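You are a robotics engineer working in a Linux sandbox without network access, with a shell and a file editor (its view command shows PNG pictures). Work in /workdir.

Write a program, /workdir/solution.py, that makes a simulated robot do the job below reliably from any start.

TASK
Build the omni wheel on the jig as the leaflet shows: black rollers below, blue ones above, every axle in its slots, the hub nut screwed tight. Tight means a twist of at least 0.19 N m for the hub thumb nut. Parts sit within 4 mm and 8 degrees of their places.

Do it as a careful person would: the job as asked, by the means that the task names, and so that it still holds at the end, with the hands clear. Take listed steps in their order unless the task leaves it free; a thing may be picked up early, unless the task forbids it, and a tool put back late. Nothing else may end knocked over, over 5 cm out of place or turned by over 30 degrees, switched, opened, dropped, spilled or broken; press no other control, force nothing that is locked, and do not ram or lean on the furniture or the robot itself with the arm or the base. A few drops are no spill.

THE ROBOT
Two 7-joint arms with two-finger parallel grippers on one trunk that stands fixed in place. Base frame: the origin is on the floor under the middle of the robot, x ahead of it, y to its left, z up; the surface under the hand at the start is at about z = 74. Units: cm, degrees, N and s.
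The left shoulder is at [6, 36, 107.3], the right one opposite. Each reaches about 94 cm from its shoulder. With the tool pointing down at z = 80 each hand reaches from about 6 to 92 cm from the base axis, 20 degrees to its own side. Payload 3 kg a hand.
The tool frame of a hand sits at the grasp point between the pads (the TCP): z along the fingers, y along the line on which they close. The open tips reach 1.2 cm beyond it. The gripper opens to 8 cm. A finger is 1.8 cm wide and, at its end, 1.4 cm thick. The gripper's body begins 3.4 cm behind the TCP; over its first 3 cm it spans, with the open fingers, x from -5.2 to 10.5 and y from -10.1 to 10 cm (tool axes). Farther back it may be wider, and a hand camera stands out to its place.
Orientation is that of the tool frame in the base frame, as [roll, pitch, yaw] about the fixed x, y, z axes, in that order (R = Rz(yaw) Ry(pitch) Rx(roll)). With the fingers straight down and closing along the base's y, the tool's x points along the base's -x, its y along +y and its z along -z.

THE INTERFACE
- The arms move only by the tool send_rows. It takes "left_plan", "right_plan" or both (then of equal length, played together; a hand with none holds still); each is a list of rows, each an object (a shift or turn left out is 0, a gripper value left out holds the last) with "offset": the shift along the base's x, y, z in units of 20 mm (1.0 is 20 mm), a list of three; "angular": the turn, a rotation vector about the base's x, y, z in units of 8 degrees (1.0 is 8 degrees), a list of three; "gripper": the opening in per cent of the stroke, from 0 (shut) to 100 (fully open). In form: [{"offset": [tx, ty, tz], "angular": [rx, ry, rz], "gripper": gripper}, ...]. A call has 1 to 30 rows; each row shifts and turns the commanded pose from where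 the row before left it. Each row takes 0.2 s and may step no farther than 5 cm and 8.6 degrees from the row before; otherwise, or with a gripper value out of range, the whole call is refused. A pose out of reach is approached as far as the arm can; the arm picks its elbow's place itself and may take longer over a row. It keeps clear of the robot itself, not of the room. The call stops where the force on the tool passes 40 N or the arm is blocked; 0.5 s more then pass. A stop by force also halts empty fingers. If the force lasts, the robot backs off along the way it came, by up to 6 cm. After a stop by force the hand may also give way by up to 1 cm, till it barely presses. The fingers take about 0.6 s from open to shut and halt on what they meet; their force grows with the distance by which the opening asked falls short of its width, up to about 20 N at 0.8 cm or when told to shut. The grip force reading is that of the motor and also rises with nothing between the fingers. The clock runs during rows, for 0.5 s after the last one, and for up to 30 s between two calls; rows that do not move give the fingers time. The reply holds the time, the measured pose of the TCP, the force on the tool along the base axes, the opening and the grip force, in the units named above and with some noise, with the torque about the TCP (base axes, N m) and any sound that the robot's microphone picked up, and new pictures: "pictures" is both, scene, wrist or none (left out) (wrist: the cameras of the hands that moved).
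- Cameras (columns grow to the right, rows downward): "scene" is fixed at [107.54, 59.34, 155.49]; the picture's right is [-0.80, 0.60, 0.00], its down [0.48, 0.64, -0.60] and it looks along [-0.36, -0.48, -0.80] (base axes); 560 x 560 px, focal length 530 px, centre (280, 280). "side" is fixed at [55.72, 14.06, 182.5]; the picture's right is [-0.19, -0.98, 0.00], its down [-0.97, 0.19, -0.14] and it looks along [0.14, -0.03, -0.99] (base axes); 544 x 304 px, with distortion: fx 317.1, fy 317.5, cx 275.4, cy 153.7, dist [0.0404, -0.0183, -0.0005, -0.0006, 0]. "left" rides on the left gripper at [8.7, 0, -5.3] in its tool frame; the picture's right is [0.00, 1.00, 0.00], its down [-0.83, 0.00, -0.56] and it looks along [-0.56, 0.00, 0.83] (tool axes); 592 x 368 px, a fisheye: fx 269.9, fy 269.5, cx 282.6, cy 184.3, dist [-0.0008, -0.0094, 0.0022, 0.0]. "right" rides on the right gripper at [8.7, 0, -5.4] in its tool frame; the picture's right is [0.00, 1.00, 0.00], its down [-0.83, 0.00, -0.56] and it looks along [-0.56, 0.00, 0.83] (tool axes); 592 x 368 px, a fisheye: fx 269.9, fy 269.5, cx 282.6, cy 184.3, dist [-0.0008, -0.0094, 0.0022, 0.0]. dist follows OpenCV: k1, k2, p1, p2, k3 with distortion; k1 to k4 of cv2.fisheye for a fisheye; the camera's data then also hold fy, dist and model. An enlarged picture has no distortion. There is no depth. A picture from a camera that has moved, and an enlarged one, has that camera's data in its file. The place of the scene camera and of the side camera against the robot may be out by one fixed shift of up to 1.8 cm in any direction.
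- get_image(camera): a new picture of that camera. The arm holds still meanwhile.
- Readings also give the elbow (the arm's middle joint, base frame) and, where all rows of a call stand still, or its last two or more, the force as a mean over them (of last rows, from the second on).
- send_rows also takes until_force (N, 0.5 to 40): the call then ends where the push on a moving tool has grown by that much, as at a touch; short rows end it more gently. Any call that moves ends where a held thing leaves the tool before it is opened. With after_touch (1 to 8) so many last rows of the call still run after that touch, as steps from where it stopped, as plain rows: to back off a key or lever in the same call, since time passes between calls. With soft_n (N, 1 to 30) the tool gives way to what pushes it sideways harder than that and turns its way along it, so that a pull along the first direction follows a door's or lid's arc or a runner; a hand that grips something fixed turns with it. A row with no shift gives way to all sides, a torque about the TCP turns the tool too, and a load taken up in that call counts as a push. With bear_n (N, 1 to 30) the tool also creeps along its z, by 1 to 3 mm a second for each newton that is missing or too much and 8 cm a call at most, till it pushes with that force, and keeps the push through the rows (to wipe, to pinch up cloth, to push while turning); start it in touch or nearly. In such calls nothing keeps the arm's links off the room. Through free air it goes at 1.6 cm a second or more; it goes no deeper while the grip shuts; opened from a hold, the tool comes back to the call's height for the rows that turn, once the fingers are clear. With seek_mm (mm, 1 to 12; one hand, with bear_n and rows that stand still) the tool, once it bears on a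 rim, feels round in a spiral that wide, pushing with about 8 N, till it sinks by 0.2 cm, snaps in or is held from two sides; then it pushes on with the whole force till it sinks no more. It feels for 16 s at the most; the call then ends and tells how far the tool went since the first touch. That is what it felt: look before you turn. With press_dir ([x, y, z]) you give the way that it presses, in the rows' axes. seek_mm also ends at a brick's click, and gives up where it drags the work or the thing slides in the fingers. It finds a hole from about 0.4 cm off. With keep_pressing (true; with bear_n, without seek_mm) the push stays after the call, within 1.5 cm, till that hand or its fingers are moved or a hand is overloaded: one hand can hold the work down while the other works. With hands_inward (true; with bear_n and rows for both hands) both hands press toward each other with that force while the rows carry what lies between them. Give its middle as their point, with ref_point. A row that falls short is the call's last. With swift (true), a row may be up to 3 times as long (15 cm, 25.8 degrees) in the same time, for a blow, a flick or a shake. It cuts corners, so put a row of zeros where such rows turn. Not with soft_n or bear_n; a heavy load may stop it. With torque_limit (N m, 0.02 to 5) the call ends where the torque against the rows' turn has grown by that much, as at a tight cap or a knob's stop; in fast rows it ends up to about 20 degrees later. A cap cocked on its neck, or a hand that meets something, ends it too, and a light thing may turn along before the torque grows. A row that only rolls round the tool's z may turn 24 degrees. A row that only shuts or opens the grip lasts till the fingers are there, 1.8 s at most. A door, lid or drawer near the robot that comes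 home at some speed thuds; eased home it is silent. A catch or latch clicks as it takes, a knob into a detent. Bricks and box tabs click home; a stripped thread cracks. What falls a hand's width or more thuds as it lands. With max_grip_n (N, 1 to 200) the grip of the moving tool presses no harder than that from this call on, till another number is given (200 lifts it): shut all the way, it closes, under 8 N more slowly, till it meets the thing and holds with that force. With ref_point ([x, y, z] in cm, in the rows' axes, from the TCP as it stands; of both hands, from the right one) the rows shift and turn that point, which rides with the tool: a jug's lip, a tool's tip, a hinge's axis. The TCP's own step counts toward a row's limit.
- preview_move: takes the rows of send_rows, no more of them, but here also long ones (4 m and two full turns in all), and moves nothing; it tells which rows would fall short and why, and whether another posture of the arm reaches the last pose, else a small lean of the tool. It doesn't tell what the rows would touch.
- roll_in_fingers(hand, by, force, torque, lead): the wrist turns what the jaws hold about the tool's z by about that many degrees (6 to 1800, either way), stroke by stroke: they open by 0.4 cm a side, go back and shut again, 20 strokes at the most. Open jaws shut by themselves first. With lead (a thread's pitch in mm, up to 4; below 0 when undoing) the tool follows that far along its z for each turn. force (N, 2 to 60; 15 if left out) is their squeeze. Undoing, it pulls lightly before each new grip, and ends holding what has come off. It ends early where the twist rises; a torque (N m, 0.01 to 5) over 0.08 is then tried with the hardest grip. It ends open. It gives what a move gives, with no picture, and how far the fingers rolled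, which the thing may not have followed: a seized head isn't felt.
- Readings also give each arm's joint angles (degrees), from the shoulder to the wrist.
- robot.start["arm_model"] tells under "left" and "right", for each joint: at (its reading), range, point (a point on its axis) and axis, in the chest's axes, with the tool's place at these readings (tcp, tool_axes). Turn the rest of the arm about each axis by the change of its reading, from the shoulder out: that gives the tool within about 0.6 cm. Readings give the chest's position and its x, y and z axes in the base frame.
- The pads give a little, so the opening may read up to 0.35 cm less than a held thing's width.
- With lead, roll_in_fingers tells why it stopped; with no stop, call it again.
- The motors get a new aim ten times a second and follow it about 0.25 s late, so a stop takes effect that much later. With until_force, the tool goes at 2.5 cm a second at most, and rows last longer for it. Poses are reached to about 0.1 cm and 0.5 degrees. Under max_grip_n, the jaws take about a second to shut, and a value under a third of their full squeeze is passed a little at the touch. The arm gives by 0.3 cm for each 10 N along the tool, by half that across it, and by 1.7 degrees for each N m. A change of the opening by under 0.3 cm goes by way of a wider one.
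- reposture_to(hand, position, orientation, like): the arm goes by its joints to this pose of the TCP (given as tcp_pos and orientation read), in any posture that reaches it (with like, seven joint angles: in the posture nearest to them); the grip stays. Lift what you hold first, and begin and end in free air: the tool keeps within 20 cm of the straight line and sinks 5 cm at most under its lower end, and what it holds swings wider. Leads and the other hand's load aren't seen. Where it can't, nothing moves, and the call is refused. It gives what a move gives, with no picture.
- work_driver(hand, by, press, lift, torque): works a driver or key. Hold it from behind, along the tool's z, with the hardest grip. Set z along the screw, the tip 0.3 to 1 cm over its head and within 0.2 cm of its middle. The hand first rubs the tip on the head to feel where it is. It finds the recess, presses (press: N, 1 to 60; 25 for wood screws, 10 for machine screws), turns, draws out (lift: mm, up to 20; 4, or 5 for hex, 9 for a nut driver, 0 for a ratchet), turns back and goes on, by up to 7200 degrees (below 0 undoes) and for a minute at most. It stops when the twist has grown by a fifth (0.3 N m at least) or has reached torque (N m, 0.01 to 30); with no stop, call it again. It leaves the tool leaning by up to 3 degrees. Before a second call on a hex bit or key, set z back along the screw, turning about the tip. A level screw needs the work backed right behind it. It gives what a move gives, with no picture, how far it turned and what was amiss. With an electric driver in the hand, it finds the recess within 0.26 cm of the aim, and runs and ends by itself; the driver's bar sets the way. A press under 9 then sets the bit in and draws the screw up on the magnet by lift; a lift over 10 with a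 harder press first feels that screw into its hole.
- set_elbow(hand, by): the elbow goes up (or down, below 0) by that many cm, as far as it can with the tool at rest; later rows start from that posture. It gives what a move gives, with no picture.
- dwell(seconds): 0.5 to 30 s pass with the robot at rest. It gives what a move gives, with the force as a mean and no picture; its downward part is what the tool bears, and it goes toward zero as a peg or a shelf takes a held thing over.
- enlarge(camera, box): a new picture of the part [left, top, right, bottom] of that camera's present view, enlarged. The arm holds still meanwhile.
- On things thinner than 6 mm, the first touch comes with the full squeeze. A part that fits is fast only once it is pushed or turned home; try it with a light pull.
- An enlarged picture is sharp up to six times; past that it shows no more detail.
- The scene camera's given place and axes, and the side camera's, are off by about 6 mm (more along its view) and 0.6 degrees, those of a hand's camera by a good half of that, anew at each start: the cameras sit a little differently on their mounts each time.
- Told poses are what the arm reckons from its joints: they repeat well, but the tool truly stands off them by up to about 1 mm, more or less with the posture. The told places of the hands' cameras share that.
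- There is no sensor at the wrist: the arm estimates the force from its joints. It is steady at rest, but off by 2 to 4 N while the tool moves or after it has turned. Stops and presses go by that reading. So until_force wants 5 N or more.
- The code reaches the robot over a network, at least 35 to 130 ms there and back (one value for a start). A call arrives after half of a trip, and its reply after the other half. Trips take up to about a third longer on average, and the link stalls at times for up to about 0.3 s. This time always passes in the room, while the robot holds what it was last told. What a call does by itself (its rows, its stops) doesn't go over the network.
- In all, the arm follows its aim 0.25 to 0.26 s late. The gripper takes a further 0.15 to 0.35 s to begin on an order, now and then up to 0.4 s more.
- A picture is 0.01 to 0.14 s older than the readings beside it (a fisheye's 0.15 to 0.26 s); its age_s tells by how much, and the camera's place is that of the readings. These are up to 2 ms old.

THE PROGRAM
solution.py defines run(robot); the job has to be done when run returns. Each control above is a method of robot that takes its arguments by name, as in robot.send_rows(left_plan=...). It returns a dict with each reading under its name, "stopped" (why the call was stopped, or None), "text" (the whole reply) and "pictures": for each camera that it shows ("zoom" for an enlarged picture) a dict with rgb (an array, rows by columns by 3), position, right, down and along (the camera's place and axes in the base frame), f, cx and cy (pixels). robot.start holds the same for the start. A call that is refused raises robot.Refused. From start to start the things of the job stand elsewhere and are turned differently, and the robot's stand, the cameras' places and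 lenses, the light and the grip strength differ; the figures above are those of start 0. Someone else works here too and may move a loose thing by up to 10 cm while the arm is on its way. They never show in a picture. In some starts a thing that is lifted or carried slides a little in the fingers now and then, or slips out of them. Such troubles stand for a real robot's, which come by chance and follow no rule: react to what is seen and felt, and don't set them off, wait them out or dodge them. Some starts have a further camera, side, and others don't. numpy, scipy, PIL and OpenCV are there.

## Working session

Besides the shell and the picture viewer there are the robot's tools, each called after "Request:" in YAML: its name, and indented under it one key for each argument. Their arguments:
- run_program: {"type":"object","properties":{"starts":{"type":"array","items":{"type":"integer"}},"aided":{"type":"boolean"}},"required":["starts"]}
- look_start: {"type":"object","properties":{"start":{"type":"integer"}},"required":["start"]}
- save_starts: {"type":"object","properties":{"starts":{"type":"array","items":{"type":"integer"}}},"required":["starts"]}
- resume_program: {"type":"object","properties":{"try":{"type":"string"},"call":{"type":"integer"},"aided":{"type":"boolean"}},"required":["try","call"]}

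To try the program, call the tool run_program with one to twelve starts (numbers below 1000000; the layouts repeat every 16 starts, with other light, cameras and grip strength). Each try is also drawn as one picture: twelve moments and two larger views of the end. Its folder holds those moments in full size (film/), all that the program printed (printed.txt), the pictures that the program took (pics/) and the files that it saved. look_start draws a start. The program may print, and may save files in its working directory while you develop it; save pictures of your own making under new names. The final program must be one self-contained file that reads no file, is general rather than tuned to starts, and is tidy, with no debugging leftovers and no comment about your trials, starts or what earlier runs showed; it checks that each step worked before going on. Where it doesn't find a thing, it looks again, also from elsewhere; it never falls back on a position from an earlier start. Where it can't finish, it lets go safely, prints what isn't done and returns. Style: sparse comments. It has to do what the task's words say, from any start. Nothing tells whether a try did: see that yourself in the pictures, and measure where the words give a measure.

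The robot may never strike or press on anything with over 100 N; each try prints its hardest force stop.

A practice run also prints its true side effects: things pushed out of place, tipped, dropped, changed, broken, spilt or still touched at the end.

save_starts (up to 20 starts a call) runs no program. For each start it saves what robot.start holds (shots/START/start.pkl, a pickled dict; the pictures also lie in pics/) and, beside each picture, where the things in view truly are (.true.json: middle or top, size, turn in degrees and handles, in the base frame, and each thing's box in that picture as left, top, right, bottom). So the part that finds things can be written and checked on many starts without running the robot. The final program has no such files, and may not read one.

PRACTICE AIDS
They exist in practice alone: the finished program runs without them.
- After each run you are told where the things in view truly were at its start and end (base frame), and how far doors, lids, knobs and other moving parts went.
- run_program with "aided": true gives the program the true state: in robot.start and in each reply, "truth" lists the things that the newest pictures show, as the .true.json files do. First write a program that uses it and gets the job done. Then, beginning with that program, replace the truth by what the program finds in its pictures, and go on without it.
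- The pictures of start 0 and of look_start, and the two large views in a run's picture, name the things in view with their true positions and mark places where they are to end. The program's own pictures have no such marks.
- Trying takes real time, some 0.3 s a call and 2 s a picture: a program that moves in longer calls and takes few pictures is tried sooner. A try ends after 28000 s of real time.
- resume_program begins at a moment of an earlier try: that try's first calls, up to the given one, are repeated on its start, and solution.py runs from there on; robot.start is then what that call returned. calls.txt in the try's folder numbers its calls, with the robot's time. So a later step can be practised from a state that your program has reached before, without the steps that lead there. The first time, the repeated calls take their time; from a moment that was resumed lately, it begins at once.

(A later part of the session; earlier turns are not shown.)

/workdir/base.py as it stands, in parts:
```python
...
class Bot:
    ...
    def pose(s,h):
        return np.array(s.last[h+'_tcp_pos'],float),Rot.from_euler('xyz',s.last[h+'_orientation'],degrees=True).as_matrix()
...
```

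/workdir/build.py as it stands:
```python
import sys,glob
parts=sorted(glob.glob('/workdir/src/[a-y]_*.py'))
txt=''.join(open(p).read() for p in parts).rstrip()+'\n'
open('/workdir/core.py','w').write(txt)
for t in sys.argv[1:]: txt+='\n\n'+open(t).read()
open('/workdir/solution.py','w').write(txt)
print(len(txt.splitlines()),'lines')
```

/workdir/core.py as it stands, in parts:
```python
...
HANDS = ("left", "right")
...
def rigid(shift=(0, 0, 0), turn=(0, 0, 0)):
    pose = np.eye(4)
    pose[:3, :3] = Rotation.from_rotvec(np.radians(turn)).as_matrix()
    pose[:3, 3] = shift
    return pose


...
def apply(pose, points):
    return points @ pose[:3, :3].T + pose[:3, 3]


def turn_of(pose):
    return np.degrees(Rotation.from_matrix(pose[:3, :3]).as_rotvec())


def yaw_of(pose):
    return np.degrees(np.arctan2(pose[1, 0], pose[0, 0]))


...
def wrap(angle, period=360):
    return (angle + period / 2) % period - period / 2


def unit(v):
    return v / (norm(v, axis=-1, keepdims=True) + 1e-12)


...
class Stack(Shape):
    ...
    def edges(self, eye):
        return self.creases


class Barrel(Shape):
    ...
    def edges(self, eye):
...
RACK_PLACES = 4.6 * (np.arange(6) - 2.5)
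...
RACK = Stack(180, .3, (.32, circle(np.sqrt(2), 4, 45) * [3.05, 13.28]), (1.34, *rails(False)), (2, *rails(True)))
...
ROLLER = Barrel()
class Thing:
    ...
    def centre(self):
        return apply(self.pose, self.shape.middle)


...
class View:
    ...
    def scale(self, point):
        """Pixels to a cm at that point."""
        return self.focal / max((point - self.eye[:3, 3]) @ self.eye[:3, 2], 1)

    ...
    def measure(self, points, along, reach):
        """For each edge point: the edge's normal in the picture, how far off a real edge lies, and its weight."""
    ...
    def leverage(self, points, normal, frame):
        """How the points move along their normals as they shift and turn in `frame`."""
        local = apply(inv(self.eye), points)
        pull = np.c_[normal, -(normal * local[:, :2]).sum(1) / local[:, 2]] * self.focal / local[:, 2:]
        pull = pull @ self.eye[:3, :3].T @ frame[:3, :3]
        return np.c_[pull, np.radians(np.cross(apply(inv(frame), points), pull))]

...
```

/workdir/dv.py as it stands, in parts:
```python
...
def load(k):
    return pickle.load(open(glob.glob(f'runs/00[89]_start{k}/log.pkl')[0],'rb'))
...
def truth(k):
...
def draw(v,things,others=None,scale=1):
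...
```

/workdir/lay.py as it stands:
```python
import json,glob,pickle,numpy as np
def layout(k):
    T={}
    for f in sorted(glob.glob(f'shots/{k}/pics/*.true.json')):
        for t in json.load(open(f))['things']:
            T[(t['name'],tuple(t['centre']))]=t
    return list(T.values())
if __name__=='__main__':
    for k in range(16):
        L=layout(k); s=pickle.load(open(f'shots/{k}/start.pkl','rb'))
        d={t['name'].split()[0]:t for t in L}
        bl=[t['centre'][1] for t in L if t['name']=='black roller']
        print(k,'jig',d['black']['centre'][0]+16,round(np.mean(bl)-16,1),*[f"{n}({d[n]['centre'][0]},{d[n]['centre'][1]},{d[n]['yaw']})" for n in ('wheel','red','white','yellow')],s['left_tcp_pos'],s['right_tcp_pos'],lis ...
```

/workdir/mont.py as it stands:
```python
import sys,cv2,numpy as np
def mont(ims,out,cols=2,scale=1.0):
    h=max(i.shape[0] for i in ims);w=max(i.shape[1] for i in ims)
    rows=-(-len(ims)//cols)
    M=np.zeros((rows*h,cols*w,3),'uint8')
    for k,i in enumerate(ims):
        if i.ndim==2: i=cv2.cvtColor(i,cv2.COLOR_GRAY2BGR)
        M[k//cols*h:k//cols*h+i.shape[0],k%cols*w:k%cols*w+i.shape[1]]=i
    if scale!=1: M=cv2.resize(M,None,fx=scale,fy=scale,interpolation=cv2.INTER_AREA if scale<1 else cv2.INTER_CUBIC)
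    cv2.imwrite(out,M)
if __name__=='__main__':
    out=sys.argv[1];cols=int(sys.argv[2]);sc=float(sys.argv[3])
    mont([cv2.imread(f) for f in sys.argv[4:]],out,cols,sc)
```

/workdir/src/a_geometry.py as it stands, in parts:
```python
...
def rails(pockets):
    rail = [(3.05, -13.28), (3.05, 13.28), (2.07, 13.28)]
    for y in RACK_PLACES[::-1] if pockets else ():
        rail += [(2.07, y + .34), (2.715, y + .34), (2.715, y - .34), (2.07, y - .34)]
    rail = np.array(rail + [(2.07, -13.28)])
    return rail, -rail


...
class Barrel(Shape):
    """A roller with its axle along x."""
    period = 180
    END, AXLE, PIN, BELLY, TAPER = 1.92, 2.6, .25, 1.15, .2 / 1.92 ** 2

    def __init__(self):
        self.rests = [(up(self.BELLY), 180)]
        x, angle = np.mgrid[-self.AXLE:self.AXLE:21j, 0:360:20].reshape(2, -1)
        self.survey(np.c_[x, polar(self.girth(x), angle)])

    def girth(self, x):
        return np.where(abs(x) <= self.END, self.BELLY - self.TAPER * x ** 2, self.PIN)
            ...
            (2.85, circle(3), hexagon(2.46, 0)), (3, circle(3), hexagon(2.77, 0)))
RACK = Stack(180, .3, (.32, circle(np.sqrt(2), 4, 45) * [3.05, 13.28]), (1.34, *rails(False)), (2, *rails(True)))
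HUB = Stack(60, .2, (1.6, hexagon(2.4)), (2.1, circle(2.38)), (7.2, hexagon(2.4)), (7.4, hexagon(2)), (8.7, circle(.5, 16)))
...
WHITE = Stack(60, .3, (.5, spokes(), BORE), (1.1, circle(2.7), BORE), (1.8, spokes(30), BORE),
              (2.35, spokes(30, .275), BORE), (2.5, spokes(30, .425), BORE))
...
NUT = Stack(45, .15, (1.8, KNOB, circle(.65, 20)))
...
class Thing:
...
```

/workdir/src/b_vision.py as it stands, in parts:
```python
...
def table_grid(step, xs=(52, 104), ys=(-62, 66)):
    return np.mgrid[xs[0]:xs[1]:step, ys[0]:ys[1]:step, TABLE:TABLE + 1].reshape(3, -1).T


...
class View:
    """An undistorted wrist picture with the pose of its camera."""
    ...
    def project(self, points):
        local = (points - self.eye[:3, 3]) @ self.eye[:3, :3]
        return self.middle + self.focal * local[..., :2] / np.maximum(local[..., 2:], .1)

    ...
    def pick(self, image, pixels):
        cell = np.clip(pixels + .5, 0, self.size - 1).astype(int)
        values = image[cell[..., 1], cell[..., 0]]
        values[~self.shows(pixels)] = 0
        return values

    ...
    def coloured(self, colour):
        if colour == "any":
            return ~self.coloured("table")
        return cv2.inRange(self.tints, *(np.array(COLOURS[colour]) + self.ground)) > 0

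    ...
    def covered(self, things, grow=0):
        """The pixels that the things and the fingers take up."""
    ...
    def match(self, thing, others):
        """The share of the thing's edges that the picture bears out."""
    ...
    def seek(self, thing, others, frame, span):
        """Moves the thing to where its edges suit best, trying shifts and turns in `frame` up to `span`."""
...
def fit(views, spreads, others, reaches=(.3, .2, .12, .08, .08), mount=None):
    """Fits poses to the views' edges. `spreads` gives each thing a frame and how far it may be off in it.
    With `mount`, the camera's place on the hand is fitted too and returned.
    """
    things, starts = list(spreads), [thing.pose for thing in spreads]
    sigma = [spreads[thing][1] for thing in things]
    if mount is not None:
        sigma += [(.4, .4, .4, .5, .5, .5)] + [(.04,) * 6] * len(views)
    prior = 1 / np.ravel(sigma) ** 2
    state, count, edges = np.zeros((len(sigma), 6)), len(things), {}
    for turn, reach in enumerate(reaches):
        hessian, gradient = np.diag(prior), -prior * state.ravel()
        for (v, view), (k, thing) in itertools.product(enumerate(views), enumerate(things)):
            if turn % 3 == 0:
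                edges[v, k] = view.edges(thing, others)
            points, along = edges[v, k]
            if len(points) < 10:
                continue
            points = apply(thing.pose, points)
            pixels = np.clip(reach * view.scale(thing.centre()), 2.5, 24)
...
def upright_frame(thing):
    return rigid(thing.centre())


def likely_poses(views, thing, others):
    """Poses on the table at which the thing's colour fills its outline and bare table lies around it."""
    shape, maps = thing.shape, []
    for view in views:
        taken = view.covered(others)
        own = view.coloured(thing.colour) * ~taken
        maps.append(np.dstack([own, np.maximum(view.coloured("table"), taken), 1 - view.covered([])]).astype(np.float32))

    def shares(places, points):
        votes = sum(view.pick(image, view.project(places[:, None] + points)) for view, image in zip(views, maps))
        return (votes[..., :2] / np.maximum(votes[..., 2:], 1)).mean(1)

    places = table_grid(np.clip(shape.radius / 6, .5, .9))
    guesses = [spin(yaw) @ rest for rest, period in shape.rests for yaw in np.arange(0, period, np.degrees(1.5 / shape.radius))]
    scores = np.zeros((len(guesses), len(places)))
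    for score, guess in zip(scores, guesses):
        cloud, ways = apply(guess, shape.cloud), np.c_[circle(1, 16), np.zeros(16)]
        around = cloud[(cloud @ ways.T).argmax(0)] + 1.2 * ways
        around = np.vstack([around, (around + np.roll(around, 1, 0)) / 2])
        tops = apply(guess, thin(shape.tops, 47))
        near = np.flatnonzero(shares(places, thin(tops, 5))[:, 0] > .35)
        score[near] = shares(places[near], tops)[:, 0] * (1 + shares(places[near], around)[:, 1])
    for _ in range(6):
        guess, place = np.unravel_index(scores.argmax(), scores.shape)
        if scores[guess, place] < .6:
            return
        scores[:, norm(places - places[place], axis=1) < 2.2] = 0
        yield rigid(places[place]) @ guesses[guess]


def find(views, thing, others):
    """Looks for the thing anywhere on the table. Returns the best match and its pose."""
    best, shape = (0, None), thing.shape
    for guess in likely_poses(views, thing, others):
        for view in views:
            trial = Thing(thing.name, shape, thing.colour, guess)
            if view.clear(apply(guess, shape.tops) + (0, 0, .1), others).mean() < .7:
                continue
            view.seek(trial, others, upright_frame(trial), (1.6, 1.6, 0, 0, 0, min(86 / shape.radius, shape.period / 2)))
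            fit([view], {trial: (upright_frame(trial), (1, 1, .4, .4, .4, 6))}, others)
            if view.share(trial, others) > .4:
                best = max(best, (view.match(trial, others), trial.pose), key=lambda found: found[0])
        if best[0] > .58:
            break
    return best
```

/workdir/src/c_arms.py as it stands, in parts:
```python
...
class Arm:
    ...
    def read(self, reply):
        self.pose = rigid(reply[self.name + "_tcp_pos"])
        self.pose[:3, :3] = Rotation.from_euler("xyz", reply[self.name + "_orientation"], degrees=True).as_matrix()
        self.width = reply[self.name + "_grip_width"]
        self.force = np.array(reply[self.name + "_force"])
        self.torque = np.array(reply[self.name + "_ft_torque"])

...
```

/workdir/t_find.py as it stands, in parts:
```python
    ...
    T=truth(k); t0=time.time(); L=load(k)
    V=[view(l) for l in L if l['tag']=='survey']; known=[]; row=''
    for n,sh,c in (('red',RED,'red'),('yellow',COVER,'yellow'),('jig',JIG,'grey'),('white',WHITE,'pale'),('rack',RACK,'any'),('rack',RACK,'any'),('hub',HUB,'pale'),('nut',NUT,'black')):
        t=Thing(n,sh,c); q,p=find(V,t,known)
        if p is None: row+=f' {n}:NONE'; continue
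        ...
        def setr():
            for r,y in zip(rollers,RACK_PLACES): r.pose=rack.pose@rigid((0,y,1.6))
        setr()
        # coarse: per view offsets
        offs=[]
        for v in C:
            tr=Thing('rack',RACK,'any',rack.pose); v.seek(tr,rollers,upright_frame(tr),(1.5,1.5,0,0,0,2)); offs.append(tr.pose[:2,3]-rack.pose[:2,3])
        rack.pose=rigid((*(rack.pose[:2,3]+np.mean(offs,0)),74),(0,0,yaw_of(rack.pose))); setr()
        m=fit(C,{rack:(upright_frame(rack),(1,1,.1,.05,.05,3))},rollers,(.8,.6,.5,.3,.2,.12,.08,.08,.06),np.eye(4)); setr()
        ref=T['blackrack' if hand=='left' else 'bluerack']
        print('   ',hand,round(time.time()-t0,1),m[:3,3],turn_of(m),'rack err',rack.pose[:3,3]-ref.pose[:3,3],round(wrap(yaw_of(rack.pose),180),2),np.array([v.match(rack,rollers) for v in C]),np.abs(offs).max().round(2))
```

```bash
cd /workdir; python3 - <<'E'
s=open('src/b_vision.py').read()
i=s.index('def likely_poses'); j=s.index('    guesses = [spin')
s=s[:i]+'''class Floor:
    """What the table looks like from above: where it is bare, and what stands on it besides the parts."""
    STEP, LOW, HIGH = .5, np.array([36, -84]), np.array([128, 84])

    def __init__(self, views):
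        self.shape = tuple(((self.HIGH - self.LOW) / self.STEP).astype(int))
        self.cells = table_grid(self.STEP, *zip(self.LOW, self.HIGH))
        self.bare = self.anywhere(views, lambda view: view.coloured("table") & ~view.covered([]))
        self.wide = self.opened(~self.bare, 8)

    def anywhere(self, views, mask):
        seen = [view.pick(mask(view), view.project(self.cells)) for view in views]
        return self.opened(np.any(seen, 0), .5)

    def opened(self, mask, radius):
        disc = cv2.getStructuringElement(cv2.MORPH_ELLIPSE, (int(2 * radius / self.STEP) + 1,) * 2)
        return cv2.morphologyEx(np.uint8(mask).reshape(self.shape), cv2.MORPH_OPEN, disc).ravel() > 0

    def places(self, step):
        """A grid over the table, without what is too large to be a part."""
        grid = table_grid(step)
        return grid[~self.wide.reshape(self.shape)[tuple(((grid[:, :2] - self.LOW) / self.STEP).astype(int).T)]]


def likely_poses(views, thing, others, floor):
    """Poses on the table at which the thing's colour fills its outline and bare table lies around it."""
    shape, maps = thing.shape, []
    for view in views:
        taken, seen = view.covered(others), ~view.covered([])
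        maps.append(np.float32(np.dstack([view.coloured(thing.colour) & ~taken, (view.coloured("table") | taken) & seen, seen])))

    def shares(places, points):
        votes = sum(view.pick(image, view.project(places[:, None] + points)) for view, image in zip(views, maps))
        return (votes[..., :2] / np.maximum(votes[..., 2:], 1)).mean(1)

    places = floor.places(np.clip(shape.radius / 6, .5, .9))
'''+s[j:]
s=s.replace("def find(views, thing, others):","def find(views, thing, others, floor):").replace("in likely_poses(views, thing, others):","in likely_poses(views, thing, others, floor):")
s=s.replace('''    for turn, reach in enumerate(reaches):
''','''    for v, view in enumerate(views if mount is not None else ()):
        off = inv(view.told @ mount) @ view.eye
        state[count + 1 + v] = *off[:3, 3], *turn_of(off)
    for turn, reach in enumerate(reaches):
''')
open('src/b_vision.py','w').write(s)
E
python3 build.py
python3 - <<'E'
s=open('/workdir/t_find.py').read()
s=s.replace("known=[]; row=''","known=[]; row=''; F=Floor(V)").replace("find(V,t,known)","find(V,t,known,F)")
i=s.index("        # coarse"); j=s.index("        ref=T['blackrack'")
s=s[:i]+'''        offs=[]
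        for v in C:
            p0=rack.pose
            v.seek(rack,rollers,upright_frame(rack),(1.5,1.5,.75,0,0,2)); setr()
            v.seek(rack,rollers,upright_frame(rack),(.36,.36,.36,0,0,.7)); setr()
            fit([v],{rack:(upright_frame(rack),(1,1,1,1,1,3))},rollers,(.15,.12,.08,.08)); setr(); offs.append(v.match(rack,rollers))
            v.eye=p0@inv(rack.pose)@v.eye; rack.pose=p0; setr()
        level=rigid((*rack.pose[:2,3],74),(0,0,yaw_of(rack.pose)))
        for v in C: v.eye=level@inv(rack.pose)@v.eye
        rack.pose=level; setr()
        m=fit(C,{rack:(upright_frame(rack),(1,1,.1,.05,.05,3))},rollers,(.1,.1,.08,.08,.06,.06),np.eye(4)); setr()
'''+s[j:].replace("np.abs(offs).max().round(2)","np.array(offs),max(norm((inv(v.told@m)@v.eye)[:3,3]) for v in C).round(2)")
open('/workdir/t_find.py','w').write(s)
E
export OMP_NUM_THREADS=1; python3 t_find.py $(seq 16 23) > /tmp/o1 & python3 t_find.py $(seq 24 31) > /tmp/o2; wait; cat /tmp/o1 /tmp/o2
```

```text
630 lines
16 10  red:0.87 yellow:0.92 jig:0.81 white:0.87 rack:0.80 rack:0.67 hub:0.70 nut:0.60(88,-32)
    left 1.4 [-0.32  0.06 -0.18] [-0.19 -0.26  0.36] rack err [ 0.06  0.03 -0.07] -0.31 [0.73 0.89 0.85 0.71] [0.9  0.9  0.85 0.85] 0.05
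    right 1.1 [-0.08  0.33  0.43] [ 0.06 -0.13 -0.26] rack err [ 0.11 -0.05 -0.05] 0.31 [0.76 0.86 0.86 0.68] [0.81 0.87 0.85 0.86] 0.03
17 9  red:0.89 yellow:0.94 jig:0.80 white:0.87 rack:0.72 rack:0.76 hub:0.76 nut:0.68(72,-23)
    left 0.9 [-0.24  0.21  0.18] [-0.14 -0.32  0.46] rack err [ 0.13 -0.   -0.02] -0.41 [0.8  0.89 0.82 0.69] [0.89 0.9  0.83 0.84] 0.03
    right 0.9 [-0.01  0.24  0.22] [ 0.07  0.12 -0.3 ] rack err [ 0.14 -0.11 -0.09] 0.46 [0.73 0.88 0.9  0.69] [0.74 0.87 0.9  0.83] 0.05
18 7  red:0.80 yellow:0.91 jig:0.86 white:0.83 rack:0.59!(1.3,0) rack:0.72 hub:0.78 nut:0.73(82,-24)
    left 0.8 [-0.31 -0.17  0.76] [ 0.11 -0.51  0.45] rack err [ 0.1   0.02 -0.01] -0.3 [0.82 0.9  0.87 0.65] [0.88 0.86 0.87 0.8 ] 0.05
    right 0.8 [-0.04 -0.05  0.04] [ 0.01  0.29 -0.36] rack err [ 0.09 -0.2  -0.07] 0.35 [0.77 0.88 0.86 0.71] [0.89 0.87 0.85 0.89] 0.03
19 7  red:0.91 yellow:0.93 jig:0.83 white:0.88 rack:0.68 rack:0.78 hub:0.78 nut:0.68(75,-46)
    left 0.9 [-0.33  0.1   0.58] [-0.07 -0.04  0.79] rack err [ 0.03 -0.05 -0.01] -0.78 [0.91 0.9  0.8  0.71] [0.9  0.83 0.86 0.88] 0.04
    right 1.0 [-0.33 -0.08  0.76] [-0.03  0.12 -0.44] rack err [ 0.03 -0.11 -0.1 ] 0.32 [0.9  0.91 0.87 0.72] [0.89 0.92 0.87 0.9 ] 0.05
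20 9  red:0.90 yellow:0.93 jig:0.79 white:0.87 rack:0.65 rack:0.81 hub:0.61 nut:0.60(90,-36)
    left 1.3 [-0.09 -0.13 -0.25] [ 0.19 -0.3   0.27] rack err [ 0.02 -0.03 -0.03] -0.28 [0.87 0.89 0.89 0.72] [0.87 0.91 0.85 0.82] 0.06
    right 1.3 [-0.19  0.06 -0.27] [ 0.38 -0.54 -0.33] rack err [ 0.06  0.01 -0.11] 0.26 [0.77 0.83 0.69 0.66] [0.73 0.85 0.7  0.71] 0.04
21 7  red:0.90 yellow:0.96 jig:0.72 white:0.85 rack:0.76 rack:0.65 hub:0.75 nut:0.75(80,-33)
    left 0.7 [-0.14 -0.1   0.42] [ 0.02  0.15 -0.06] rack err [ 0.06 -0.01 -0.01] 0.15 [0.84 0.9  0.88 0.7 ] [0.83 0.9  0.88 0.87] 0.04
    right 0.8 [-0.1  -0.02  0.43] [ 0.29 -0.08 -0.55] rack err [-0.01  0.04 -0.02] 0.28 [0.76 0.86 0.75 0.7 ] [0.78 0.85 0.76 0.75] 0.05
22 8  red:0.91 yellow:0.91 jig:0.77 white:0.86 rack:0.75 rack:0.70 hub:0.78 nut:0.61(93,-32)
    left 1.0 [-0.03  0.17  0.74] [ 0.01 -0.01  0.25] rack err [-0.02  0.04  0.06] -0.06 [0.94 0.91 0.89 0.65] [0.94 0.9  0.91 0.85] 0.03
    right 1.2 [-0.14  0.2  -0.17] [-0.57  0.13 -0.1 ] rack err [ 0.01  0.07 -0.1 ] 0.5 [0.86 0.87 0.87 0.73] [0.88 0.87 0.87 0.91] 0.03
23 8  red:0.90 yellow:0.88 jig:0.82 white:0.87 rack:0.69 rack:0.76 hub:0.76 nut:0.61(82,-22)
    left 0.9 [ 0.43  0.26 -0.29] [ 0.26 -0.    0.48] rack err [ 0.01 -0.03 -0.09] -0.28 [0.91 0.88 0.84 0.71] [0.9  0.89 0.85 0.89] 0.04
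    right 0.7 [-0.3   0.01  0.15] [ 0.28 -0.19 -1.01] rack err [-0.08  0.03  0.03] 0.96 [0.74 0.86 0.9  0.69] [0.85 0.8  0.91 0.69] 0.06
24 6  red:0.89 yellow:0.89 jig:0.79 white:0.85 rack:0.74 rack:0.80 hub:0.73 nut:0.68(68,-45)
    left 1.3 [ 0.08  0.23 -0.33] [-0.19 -0.1   0.76] rack err [ 0.02 -0.12 -0.03] -0.33 [0.88 0.84 0.72 0.68] [0.91 0.84 0.7  0.86] 0.03
    right 1.2 [0.31 0.15 0.1 ] [-0.26 -0.1  -0.06] rack err [-0.11 -0.11  0.  ] -0.13 [0.73 0.91 0.86 0.72] [0.92 0.9  0.88 0.91] 0.03
25 10  red:0.85 yellow:0.87 jig:0.81 white:0.88 rack:0.54 rack:0.46 hub:0.74 nut:0.69(82,-38)
    left 1.2 [ 0.21 -0.15  0.77] [0.22 0.33 0.76] rack err [0.08 0.07 0.03] -0.88 [0.42 0.82 0.74 0.63] [0.57 0.66 0.82 0.69] 0.12
    right 1.1 [-0.12 -0.24  0.54] [-0.09  0.28 -0.53] rack err [ 0.08 -0.08 -0.02] 0.56 [0.8  0.91 0.78 0.71] [0.91 0.89 0.81 0.87] 0.03
26 8  red:0.88 yellow:0.88 jig:0.81 white:0.85 rack:0.65 rack:0.58 hub:0.72 nut:0.84(61,-35)
    left 0.9 [-0.11 -0.25  0.05] [-0.03  0.23  1.01] rack err [ 0.05 -0.05 -0.  ] -0.48 [0.68 0.87 0.85 0.71] [0.76 0.87 0.86 0.85] 0.05
    right 0.8 [0.23 0.43 0.67] [ 0.28  0.16 -0.49] rack err [ 0.04 -0.12  0.03] 0.48 [0.84 0.88 0.87 0.71] [0.83 0.89 0.58 0.87] 0.05
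27 8  red:0.94 yellow:0.94 jig:0.86 white:0.87 rack:0.77 rack:0.50!(2.6,0) hub:0.83 nut:0.66(70,8)
    left 1.1 [ 0.2  -0.41  0.68] [ 0.08 -0.17 -0.03] rack err [ 0.03  0.17 -0.05] 0.08 [0.94 0.93 0.86 0.7 ] [0.93 0.93 0.86 0.85] 0.04
    right 1.2 [-0.22  0.15 -0.02] [ 0.46  0.16 -1.17] rack err [ 0.09 -2.7   0.43] 1.14 [0.52 0.78 0.57 0.56] [0.65 0.77 0.86 0.86] 0.53
28 6  red:0.86 yellow:0.87 jig:0.85 white:0.86 rack:0.82 rack:0.81 hub:0.77 nut:0.65(72,-38)
    left 0.8 [ 0.2  -0.09 -0.25] [ 0.42 -0.11  0.3 ] rack err [-0.03 -0.02  0.  ] -0.73 [0.92 0.86 0.69 0.7 ] [0.94 0.86 0.75 0.88] 0.06
    right 0.7 [ 0.23 -0.12  0.24] [ 0.19  0.33 -0.14] rack err [-0.08  0.01 -0.06] 0.07 [0.73 0.9  0.88 0.71] [0.74 0.9  0.89 0.89] 0.04
29 6  red:0.91 yellow:0.96 jig:0.86 white:0.82 rack:0.75 rack:0.71 hub:0.71 nut:0.72(64,-34)
    left 0.8 [0.3  0.16 0.28] [0.43 0.16 0.39] rack err [-0.04 -0.03 -0.01] -0.03 [0.89 0.88 0.88 0.7 ] [0.88 0.88 0.89 0.82] 0.03
    right 0.8 [ 0.08 -0.06 -0.07] [-0.05 -0.28 -0.67] rack err [-0.07  0.05 -0.06] 0.32 [0.82 0.89 0.76 0.71] [0.76 0.89 0.86 0.88] 0.02
30 6  red:0.90 yellow:0.93 jig:0.85 white:0.86 rack:0.68 rack:0.67 hub:0.74 nut:0.70(79,-35)
    left 0.8 [-0.04 -0.33  0.11] [-0.01  0.1  -0.14] rack err [ 0.07 -0.03  0.01] 0.07 [0.76 0.89 0.88 0.71] [0.78 0.89 0.83 0.85] 0.04
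    right 0.8 [-0.15 -0.19  0.19] [-0.07  0.08 -0.33] rack err [ 0.05 -0.01 -0.04] 0.48 [0.77 0.91 0.78 0.72] [0.94 0.9  0.78 0.87] 0.04
31 7  red:0.91 yellow:0.88 jig:0.82 white:0.84 rack:0.67 rack:0.79 hub:0.69 nut:0.65(75,-34)
    left 1.0 [0.32 0.03 0.23] [ 0.29 -0.41  0.46] rack err [ 0.07 -0.02  0.01] -0.27 [0.91 0.87 0.87 0.66] [0.92 0.85 0.89 0.83] 0.05
    right 1.2 [ 0.2   0.37 -0.11] [ 0.2  -0.22 -0.11] rack err [ 0.03 -0.12 -0.08] -0.03 [0.77 0.88 0.87 0.7 ] [0.79 0.89 0.89 0.87] 0.05
```

```bash
cd /workdir; cat > t_cal.py <<'E'
from dv import *
import sys
def calib(k,hand,extra=()):
    T=truth(k); L=load(k); g=view([l for l in L if l['hand']==hand][0]).ground
    c='black' if hand=='left' else 'blue'
    rack=T[c+'rack']; rollers=[T[c+str(i)] for i in range(6)]
    C=[view(l,g=g) for l in L if l['tag']=='cal' and l['hand']==hand]
    def setr():
        for r,y in zip(rollers,RACK_PLACES): r.pose=rack.pose@rigid((0,y,1.6))
    single=[]
    for v in C:
        p0=rack.pose
        v.seek(rack,rollers,upright_frame(rack),(1.5,1.5,.75,0,0,2)); setr()
        v.seek(rack,rollers,upright_frame(rack),(.36,.36,.36,0,0,.7)); setr()
        fit([v],{rack:(upright_frame(rack),(1,1,1,1,1,3))},rollers,(.15,.12,.08,.08)); setr()
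        d=inv(p0)@rack.pose; single.append(np.r_[d[:3,3],turn_of(d)])
        v.eye=p0@inv(rack.pose)@v.eye; rack.pose=p0; setr()
    m=fit(C,{rack:(upright_frame(rack),(1,1,.1,.05,.05,3))},rollers,(.1,.1,.08,.08,.06,.06),np.eye(4)); setr()
    return C,rack,rollers,m,np.array(single),T
if __name__=='__main__':
    C,rack,rollers,m,single,T=calib(22,'left')
    print(single)
    for v in C: d=inv(v.told@m)@v.eye; print(d[:3,3],turn_of(d))
    mont([draw(v,[rack]+rollers,scale=1.5) for v in (C[0],C[3])],'v/a.png')
E
python3 t_cal.py
```

```text
[[-0.38 -0.37  0.51 -0.18 -0.47  0.12]
 [-0.25  0.16  0.54 -0.49 -1.3   0.1 ]
 [ 0.01  0.68  0.6   0.27 -0.05  0.13]
 [ 0.19  0.01  0.46  0.07  1.8   0.16]]
[-0.02  0.01 -0.02] [ 0.  0. -0.]
[ 0.03 -0.02  0.  ] [0.01 0.01 0.01]
[-0.    0.01  0.04] [-0.01 -0.01  0.  ]
[-0.01  0.01 -0.02] [ 0.   -0.   -0.01]
```

View /workdir/v/a.png

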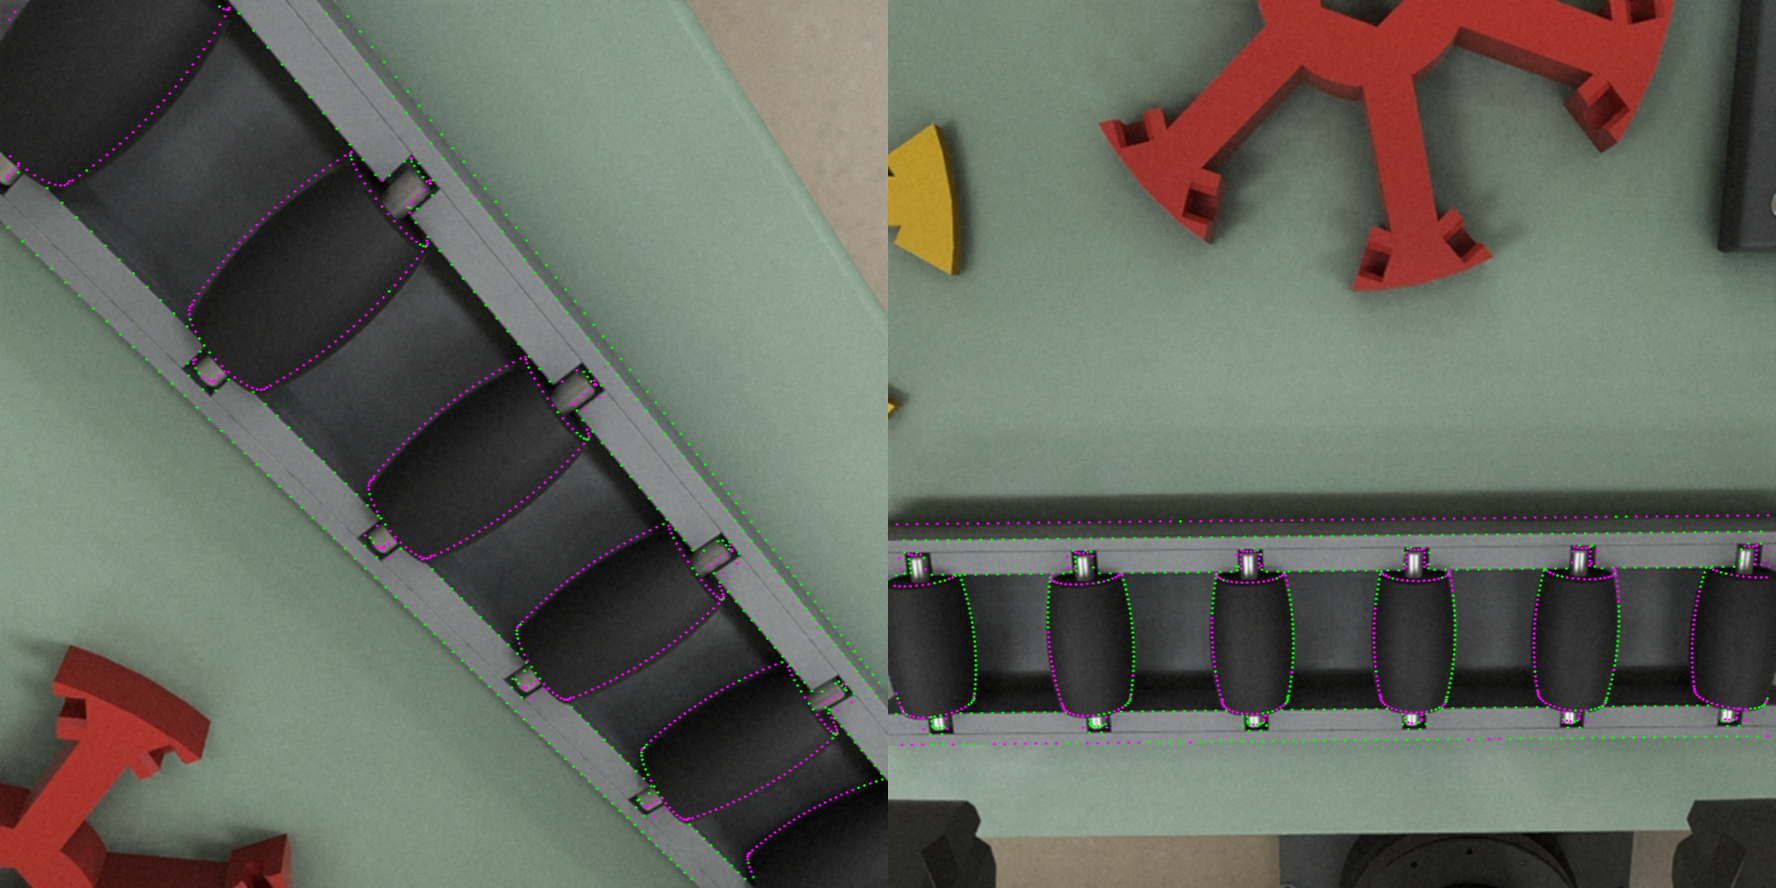

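```bash
cd /workdir; cat > t_dims.py <<'E'
from t_cal import *
import core
def near(a,b,e=.03): return abs(a-b)<e
def rad(P): return np.c_[0*P[:,0],unit(P[:,1:])]
X_,Y_,Z_=np.eye(3)
def yoff(P): return wrap(P[:,1]-2.3,4.6)
FIELDS={
 'rack_top':(RACK,lambda P:near(P[:,2],RACK.levels[-1])[:,None]*Z_),
 'rack_out':(RACK,lambda P:((abs(P[:,0])>2.95)*np.sign(P[:,0]))[:,None]*X_),
 'rack_in':(RACK,lambda P:((abs(P[:,0])<2.12)*(abs(P[:,0])>2)*np.sign(P[:,0]))[:,None]*X_),
 'rack_pw':(RACK,lambda P:((abs(P[:,0])<2.75)*(abs(P[:,0])>2.1)*(abs(yoff(P))<.4)*np.sign(yoff(P)))[:,None]*Y_),
 'rack_pd':(RACK,lambda P:(near(abs(P[:,0]),2.715)*np.sign(P[:,0]))[:,None]*X_),
 'rol_z':(ROLLER,lambda P:np.ones(len(P))[:,None]*Z_),
 'rol_end':(ROLLER,lambda P:(near(abs(P[:,0]),ROLLER.END,.001)*np.sign(P[:,0]))[:,None]*X_),
 'rol_belly':(ROLLER,lambda P:(abs(P[:,:1])<ROLLER.END+.001)*rad(P)),
 'rol_taper':(ROLLER,lambda P:(abs(P[:,:1])<ROLLER.END+.001)*rad(P)*(P[:,:1]/1.9)**2),
 'rol_axle':(ROLLER,lambda P:(near(abs(P[:,0]),ROLLER.AXLE,.001)*np.sign(P[:,0]))[:,None]*X_),
 'rol_pin':(ROLLER,lambda P:(abs(P[:,:1])>ROLLER.END+.001)*rad(P)),
}
def bundle(C,things,spreads,F,m0):
    nT=len(things); nf=len(F)
    sig=np.r_[np.ravel(spreads),[.4]*3+[.5]*3,[.04]*6*len(C),[.2]*nf]; x=np.zeros(len(sig)); T0=[t.pose for t in things]; fr=[upright_frame(t) for t in things]
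    for v,vw in enumerate(C):
        d=inv(vw.told@m0)@vw.eye; x[6*(nT+1+v):6*(nT+2+v)]=np.r_[d[:3,3],turn_of(d)]
    for reach in (.2,.15,.15,.12,.1,.08,.08,.06,.06,.06):
        H=np.diag(1/sig**2); b=-x/sig**2
        for v,vw in enumerate(C):
            for k,t in enumerate(things):
                P,A=vw.edges(t,things)
                if len(P)<20: continue
                D=[f(P) if s is t.shape else 0*P for s,f in F.values()]
                X=apply(t.pose,P+sum(d*a for d,a in zip(D,x[-nf:])))
                px=np.clip(reach*vw.scale(t.centre()),2.5,24)
                n,off,w=vw.measure(X,A@t.pose[:3,:3].T,px); w=w/(1+(off/(.3*px))**2)**2/(.5*px)**2
                J=np.zeros((len(P),len(x))); J[:,6*k:6*k+6]=vw.leverage(X,n,fr[k]); J[:,6*nT:6*nT+6]=J[:,6*(nT+1+v):6*(nT+2+v)]=-vw.leverage(X,n,vw.eye)
                g=vw.leverage(X,n,t.pose)[:,:3]
                for j,d in enumerate(D): J[:,j-nf]=(g*d).sum(1)
                H+=J.T@(J*w[:,None]); b+=J.T@(w*off)
        x+=np.linalg.solve(H,b); M=[rigid(a[:3],a[3:]) for a in x[:-nf].reshape(-1,6)]
        for k,t in enumerate(things): t.pose=fr[k]@M[k]@inv(fr[k])@T0[k]
        for v,vw in enumerate(C): vw.eye=vw.told@m0@M[nT]@M[nT+1+v]
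    return x[-nf:],m0@M[nT]
if __name__=='__main__':
  print(list(FIELDS)); R=[]
  for k in map(int,sys.argv[1:]):
    for hand in HANDS:
        C,rack,rollers,m,single,T=calib(k,hand)
        ex=[T['jig'],T['red'],T['white']]
        for t in ex:
            v=max(C,key=lambda v:len(v.edges(t,[])[0])); v.seek(t,[],upright_frame(t),(.4,.4,0,0,0,2))
        d,m2=bundle(C,[rack]+rollers+ex,[(1,1,.01,.02,.02,3)]+[(.1,.1,.002,.1,.1,1)]*6+[(1,1,.01,.02,.02,3)]*3,FIELDS,m)
        print(k,hand[0],d,'|',m2[:3,3],turn_of(m2),round(yaw_of(rack.pose),2),round(rack.pose[2,3]-rollers[0].pose[2,3]+1.6,2)); R.append(d+np.eye(len(d))[5]*(rollers[0].pose[2,3]-rack.pose[2,3]-1.6))
  print(np.median(R,0).round(3).tolist())
E
export OMP_NUM_THREADS=1; python3 t_dims.py 16 17 19 20 > /tmp/o1 & python3 t_dims.py 21 22 23 24 > /tmp/o2; wait; cat /tmp/o1 /tmp/o2
```

```text
['rack_top', 'rack_out', 'rack_in', 'rack_pw', 'rack_pd', 'rol_z', 'rol_end', 'rol_belly', 'rol_taper', 'rol_axle', 'rol_pin']
16 l [-0.18  0.02  0.01 -0.02  0.01  0.02 -0.03  0.03 -0.04 -0.03 -0.02] | [-0.3  -0.05 -0.12] [-0.32 -0.29  0.41] -0.37 0.0
16 r [-0.21  0.03  0.01 -0.02  0.02  0.01 -0.02  0.04 -0.04 -0.02 -0.02] | [-0.11  0.25  0.44] [ 0.04 -0.1  -0.23] 0.29 0.0
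17 l [-0.24  0.05  0.03  0.02  0.03  0.01 -0.02  0.03 -0.04 -0.01 -0.02] | [-0.24  0.14  0.04] [-0.13 -0.34  0.16] -0.13 0.01
17 r [-0.18  0.04  0.03  0.02  0.04  0.06 -0.01  0.05 -0.04 -0.01 -0.02] | [-0.03  0.19 -0.  ] [ 0.1   0.16 -0.03] 0.21 0.0
19 l [-0.27  0.05  0.02  0.01  0.03 -0.01 -0.02  0.03 -0.05 -0.01 -0.02] | [-0.31  0.    0.5 ] [-0.12 -0.09  0.39] -0.4 0.01
19 r [-0.2   0.04  0.03  0.02  0.04  0.03 -0.02  0.04 -0.03 -0.01 -0.03] | [-0.33 -0.16  0.59] [-0.07  0.13 -0.1 ] -0.0 0.01
20 l [-0.14  0.03  0.02  0.01  0.03  0.11 -0.02  0.03 -0.04 -0.02 -0.03] | [-0.1  -0.21 -0.36] [ 0.13 -0.27  0.22] -0.23 -0.01
20 r [-0.16  0.05  0.01  0.01  0.02  0.06 -0.01  0.04 -0.03 -0.   -0.03] | [-0.22  0.02 -0.48] [ 0.41 -0.47 -0.25] 0.18 -0.0
[-0.192, 0.042, 0.025, 0.014, 0.029, 0.022, -0.017, 0.037, -0.039, -0.012, -0.024]
['rack_top', 'rack_out', 'rack_in', 'rack_pw', 'rack_pd', 'rol_z', 'rol_end', 'rol_belly', 'rol_taper', 'rol_axle', 'rol_pin']
21 l [-0.18  0.05  0.03  0.01  0.03  0.07 -0.02  0.03 -0.05 -0.01 -0.02] | [-0.12 -0.18  0.3 ] [ 0.    0.15 -0.01] 0.11 0.01
21 r [-0.19  0.04  0.02  0.01  0.02  0.03 -0.01  0.04 -0.03 -0.01 -0.02] | [-0.15 -0.04  0.34] [ 0.42 -0.04 -0.43] 0.16 0.01
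22 l [-0.24  0.05  0.02  0.01  0.03  0.02 -0.01  0.03 -0.04 -0.01 -0.02] | [0.01 0.1  0.69] [ 0.01 -0.02  0.24] -0.05 0.0
22 r [-0.15  0.04  0.03  0.02  0.03  0.09 -0.02  0.04 -0.03 -0.01 -0.02] | [-0.13  0.12 -0.38] [-0.64  0.1   0.23] 0.19 0.0
23 l [-0.18  0.05  0.03  0.01  0.03  0.05 -0.02  0.04 -0.04 -0.01 -0.01] | [ 0.45  0.21 -0.53] [ 0.28 -0.05  0.46] -0.27 0.01
23 r [-0.27  0.04  0.02  0.    0.03 -0.07 -0.01  0.06 -0.04  0.01 -0.03] | [-0.37 -0.19  0.21] [-0.02 -0.07 -0.53] 0.54 0.0
24 l [-0.22  0.05  0.02  0.01  0.03  0.03 -0.02  0.03 -0.05 -0.01 -0.02] | [ 0.14  0.22 -0.42] [-0.09 -0.27  0.7 ] -0.3 0.0
24 r [-0.16  0.04  0.03  0.02  0.03  0.09 -0.02  0.04 -0.04 -0.01 -0.02] | [ 0.31  0.08 -0.04] [-0.35 -0.11  0.05] -0.23 -0.01
[-0.187, 0.045, 0.026, 0.014, 0.031, 0.038, -0.016, 0.037, -0.042, -0.011, -0.022]
```

```bash
cd /workdir; python3 - <<'E'
s=open('src/a_geometry.py').read()
s=s.replace('''    rail = [(3.05, -13.28), (3.05, 13.28), (2.07, 13.28)]''','''    rail = [(3.1, -13.3), (3.1, 13.3), (2.1, 13.3)]''')
s=s.replace("[(2.07, y + .34), (2.715, y + .34), (2.715, y - .34), (2.07, y - .34)]","[(2.1, y + .35), (2.75, y + .35), (2.75, y - .35), (2.1, y - .35)]")
s=s.replace("[(2.07, -13.28)]","[(2.1, -13.3)]").replace("[3.05, 13.28]), (1.34, *rails(False)), (2, *rails(True)))","[3.1, 13.3]), (1.38, *rails(False)), (1.8, *rails(True)))")
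s=s.replace("1.92, 2.6, .25, 1.15, .2 / 1.92 ** 2","1.9, 2.59, .235, 1.19, .24 / 1.9 ** 2")
open('src/a_geometry.py','w').write(s)
s=open('t_dims.py').read()
s=s.replace("(abs(P[:,0])<2.12)","(abs(P[:,0])<2.12)").replace("(abs(P[:,0])<2.75)*(abs(P[:,0])>2.1)","(abs(P[:,0])<2.8)*(abs(P[:,0])>2.13)").replace("2.715","2.75")
open('t_dims.py','w').write(s)
E
python3 build.py; cat > t_dims2.py <<'E'
from t_dims import *
S=pickle.load(open('runs/005_start5/shots.pkl','rb'))
def V(tags):
    out=[]
    for z in S:
        if z['tag'] in tags:
            tool=rigid(z['tool'][0]); tool[:3,:3]=z['tool'][1]; out.append(View(z,M,tool,8,np.zeros(3)))
    return out
M=rigid((-0.159,-0.059,-0.476),(0.374,-0.098,0.184))
rr=lambda P:norm(P[:,:2],axis=1); ro=lambda P:np.c_[unit(P[:,:2]),0*P[:,0]]
lev=lambda sh,z,f=lambda P:1:(sh,lambda P:(near(P[:,2],z,.01)*f(P))[:,None]*Z_)
F={'nut_top':lev(NUT,1.8),'nut_bot':lev(NUT,0),'nut_r':(NUT,lambda P:(rr(P)>1.5)[:,None]*ro(P)),'nut_b':(NUT,lambda P:(rr(P)<1.5)[:,None]*ro(P)),
 'fl_bot':lev(HUB,1.6),'fl_top':lev(HUB,2.1),'hex_top':lev(HUB,7.2),'cham_top':lev(HUB,7.4),'tip':lev(HUB,8.7),
 'fl_r':(HUB,lambda P:(rr(P)>2)[:,None]*ro(P)),'hex_r':(HUB,lambda P:((rr(P)<2)*(rr(P)>.7)*(P[:,2]<7.21))[:,None]*ro(P)),'cham_r':(HUB,lambda P:((rr(P)>.7)*(P[:,2]>7.21))[:,None]*ro(P)),'thr_r':(HUB,lambda P:(rr(P)<.7)[:,None]*ro(P)),
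 'w_top':lev(WHITE,2.5),'w_11':lev(WHITE,1.1),'w_05':lev(WHITE,.5),'w_R':(WHITE,lambda P:(rr(P)>7.4)[:,None]*ro(P))}
C=V(('white','nut','hub'))
T=[Thing('w',WHITE,'',rigid((75.58,-11.4,74),(0,0,10.8))),Thing('n',NUT,'',rigid((79.8,-33.4,74))),Thing('h',HUB,'',rigid((71.9,-28.1,74),(0,0,-47)))]
C[5+0].seek(T[1],[],upright_frame(T[1]),(.6,.6,0,0,0,22))
d,m=bundle(C,T,[(1,1,.01,.02,.02,3)]*3,F,M); print(dict(zip(F,d.round(3).tolist())),m[:3,3],turn_of(m))
nut=[v for v in C if v.focal>1700]
mont([draw(nut[3],T),draw(nut[4],T),draw([v for v in C if 1200<v.focal<1300][3],T)],'v/a.png',3)
E
export OMP_NUM_THREADS=1; python3 t_dims.py 16 17 19 | tail -7 & python3 t_dims2.py > /tmp/o2; wait; cat /tmp/o2
```

```text
630 lines
16 l [-0.02 -0.   -0.    0.   -0.    0.03  0.   -0.   -0.   -0.   -0.  ] | [-0.36 -0.03 -0.37] [-0.25 -0.21  0.1 ] -0.06 0.0
16 r [-0.05 -0.01 -0.01  0.01 -0.01 -0.03  0.01  0.01  0.    0.01 -0.01] | [-0.08  0.23  0.33] [ 0.01 -0.16 -0.05] 0.1 0.0
17 l [-0.06 -0.    0.    0.01 -0.   -0.01  0.   -0.01 -0.   -0.   -0.01] | [-0.26  0.14  0.04] [-0.13 -0.29  0.06] -0.02 0.01
17 r [-0.01 -0.01  0.    0.01  0.    0.03  0.01  0.01  0.   -0.01 -0.  ] | [ 0.    0.19 -0.01] [0.09 0.1  0.1 ] 0.07 0.0
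19 l [-0.04 -0.01 -0.01  0.   -0.    0.02  0.01 -0.01 -0.    0.   -0.01] | [-0.57  0.04  0.54] [-0.16  0.08 -0.11] 0.11 0.01
19 r [-0.05 -0.01  0.    0.01  0.   -0.01  0.    0.    0.   -0.   -0.01] | [-0.31 -0.16  0.55] [-0.04  0.08 -0.1 ] -0.02 0.01
[-0.044, -0.006, -0.001, 0.006, -0.003, -0.003, 0.004, -0.001, 0.0, -0.001, -0.007]
{'nut_top': -0.019, 'nut_bot': 0.093, 'nut_r': 0.002, 'nut_b': -0.017, 'fl_bot': -0.009, 'fl_top': 0.012, 'hex_top': -0.02, 'cham_top': -0.016, 'tip': -0.017, 'fl_r': -0.005, 'hex_r': 0.002, 'cham_r': -0.0, 'thr_r': 0.004, 'w_top': -0.005, 'w_11': -0.01, 'w_05': -0.004, 'w_R': -0.006} [-0.16 -0.07 -0.47] [ 0.37 -0.09  0.17]
```

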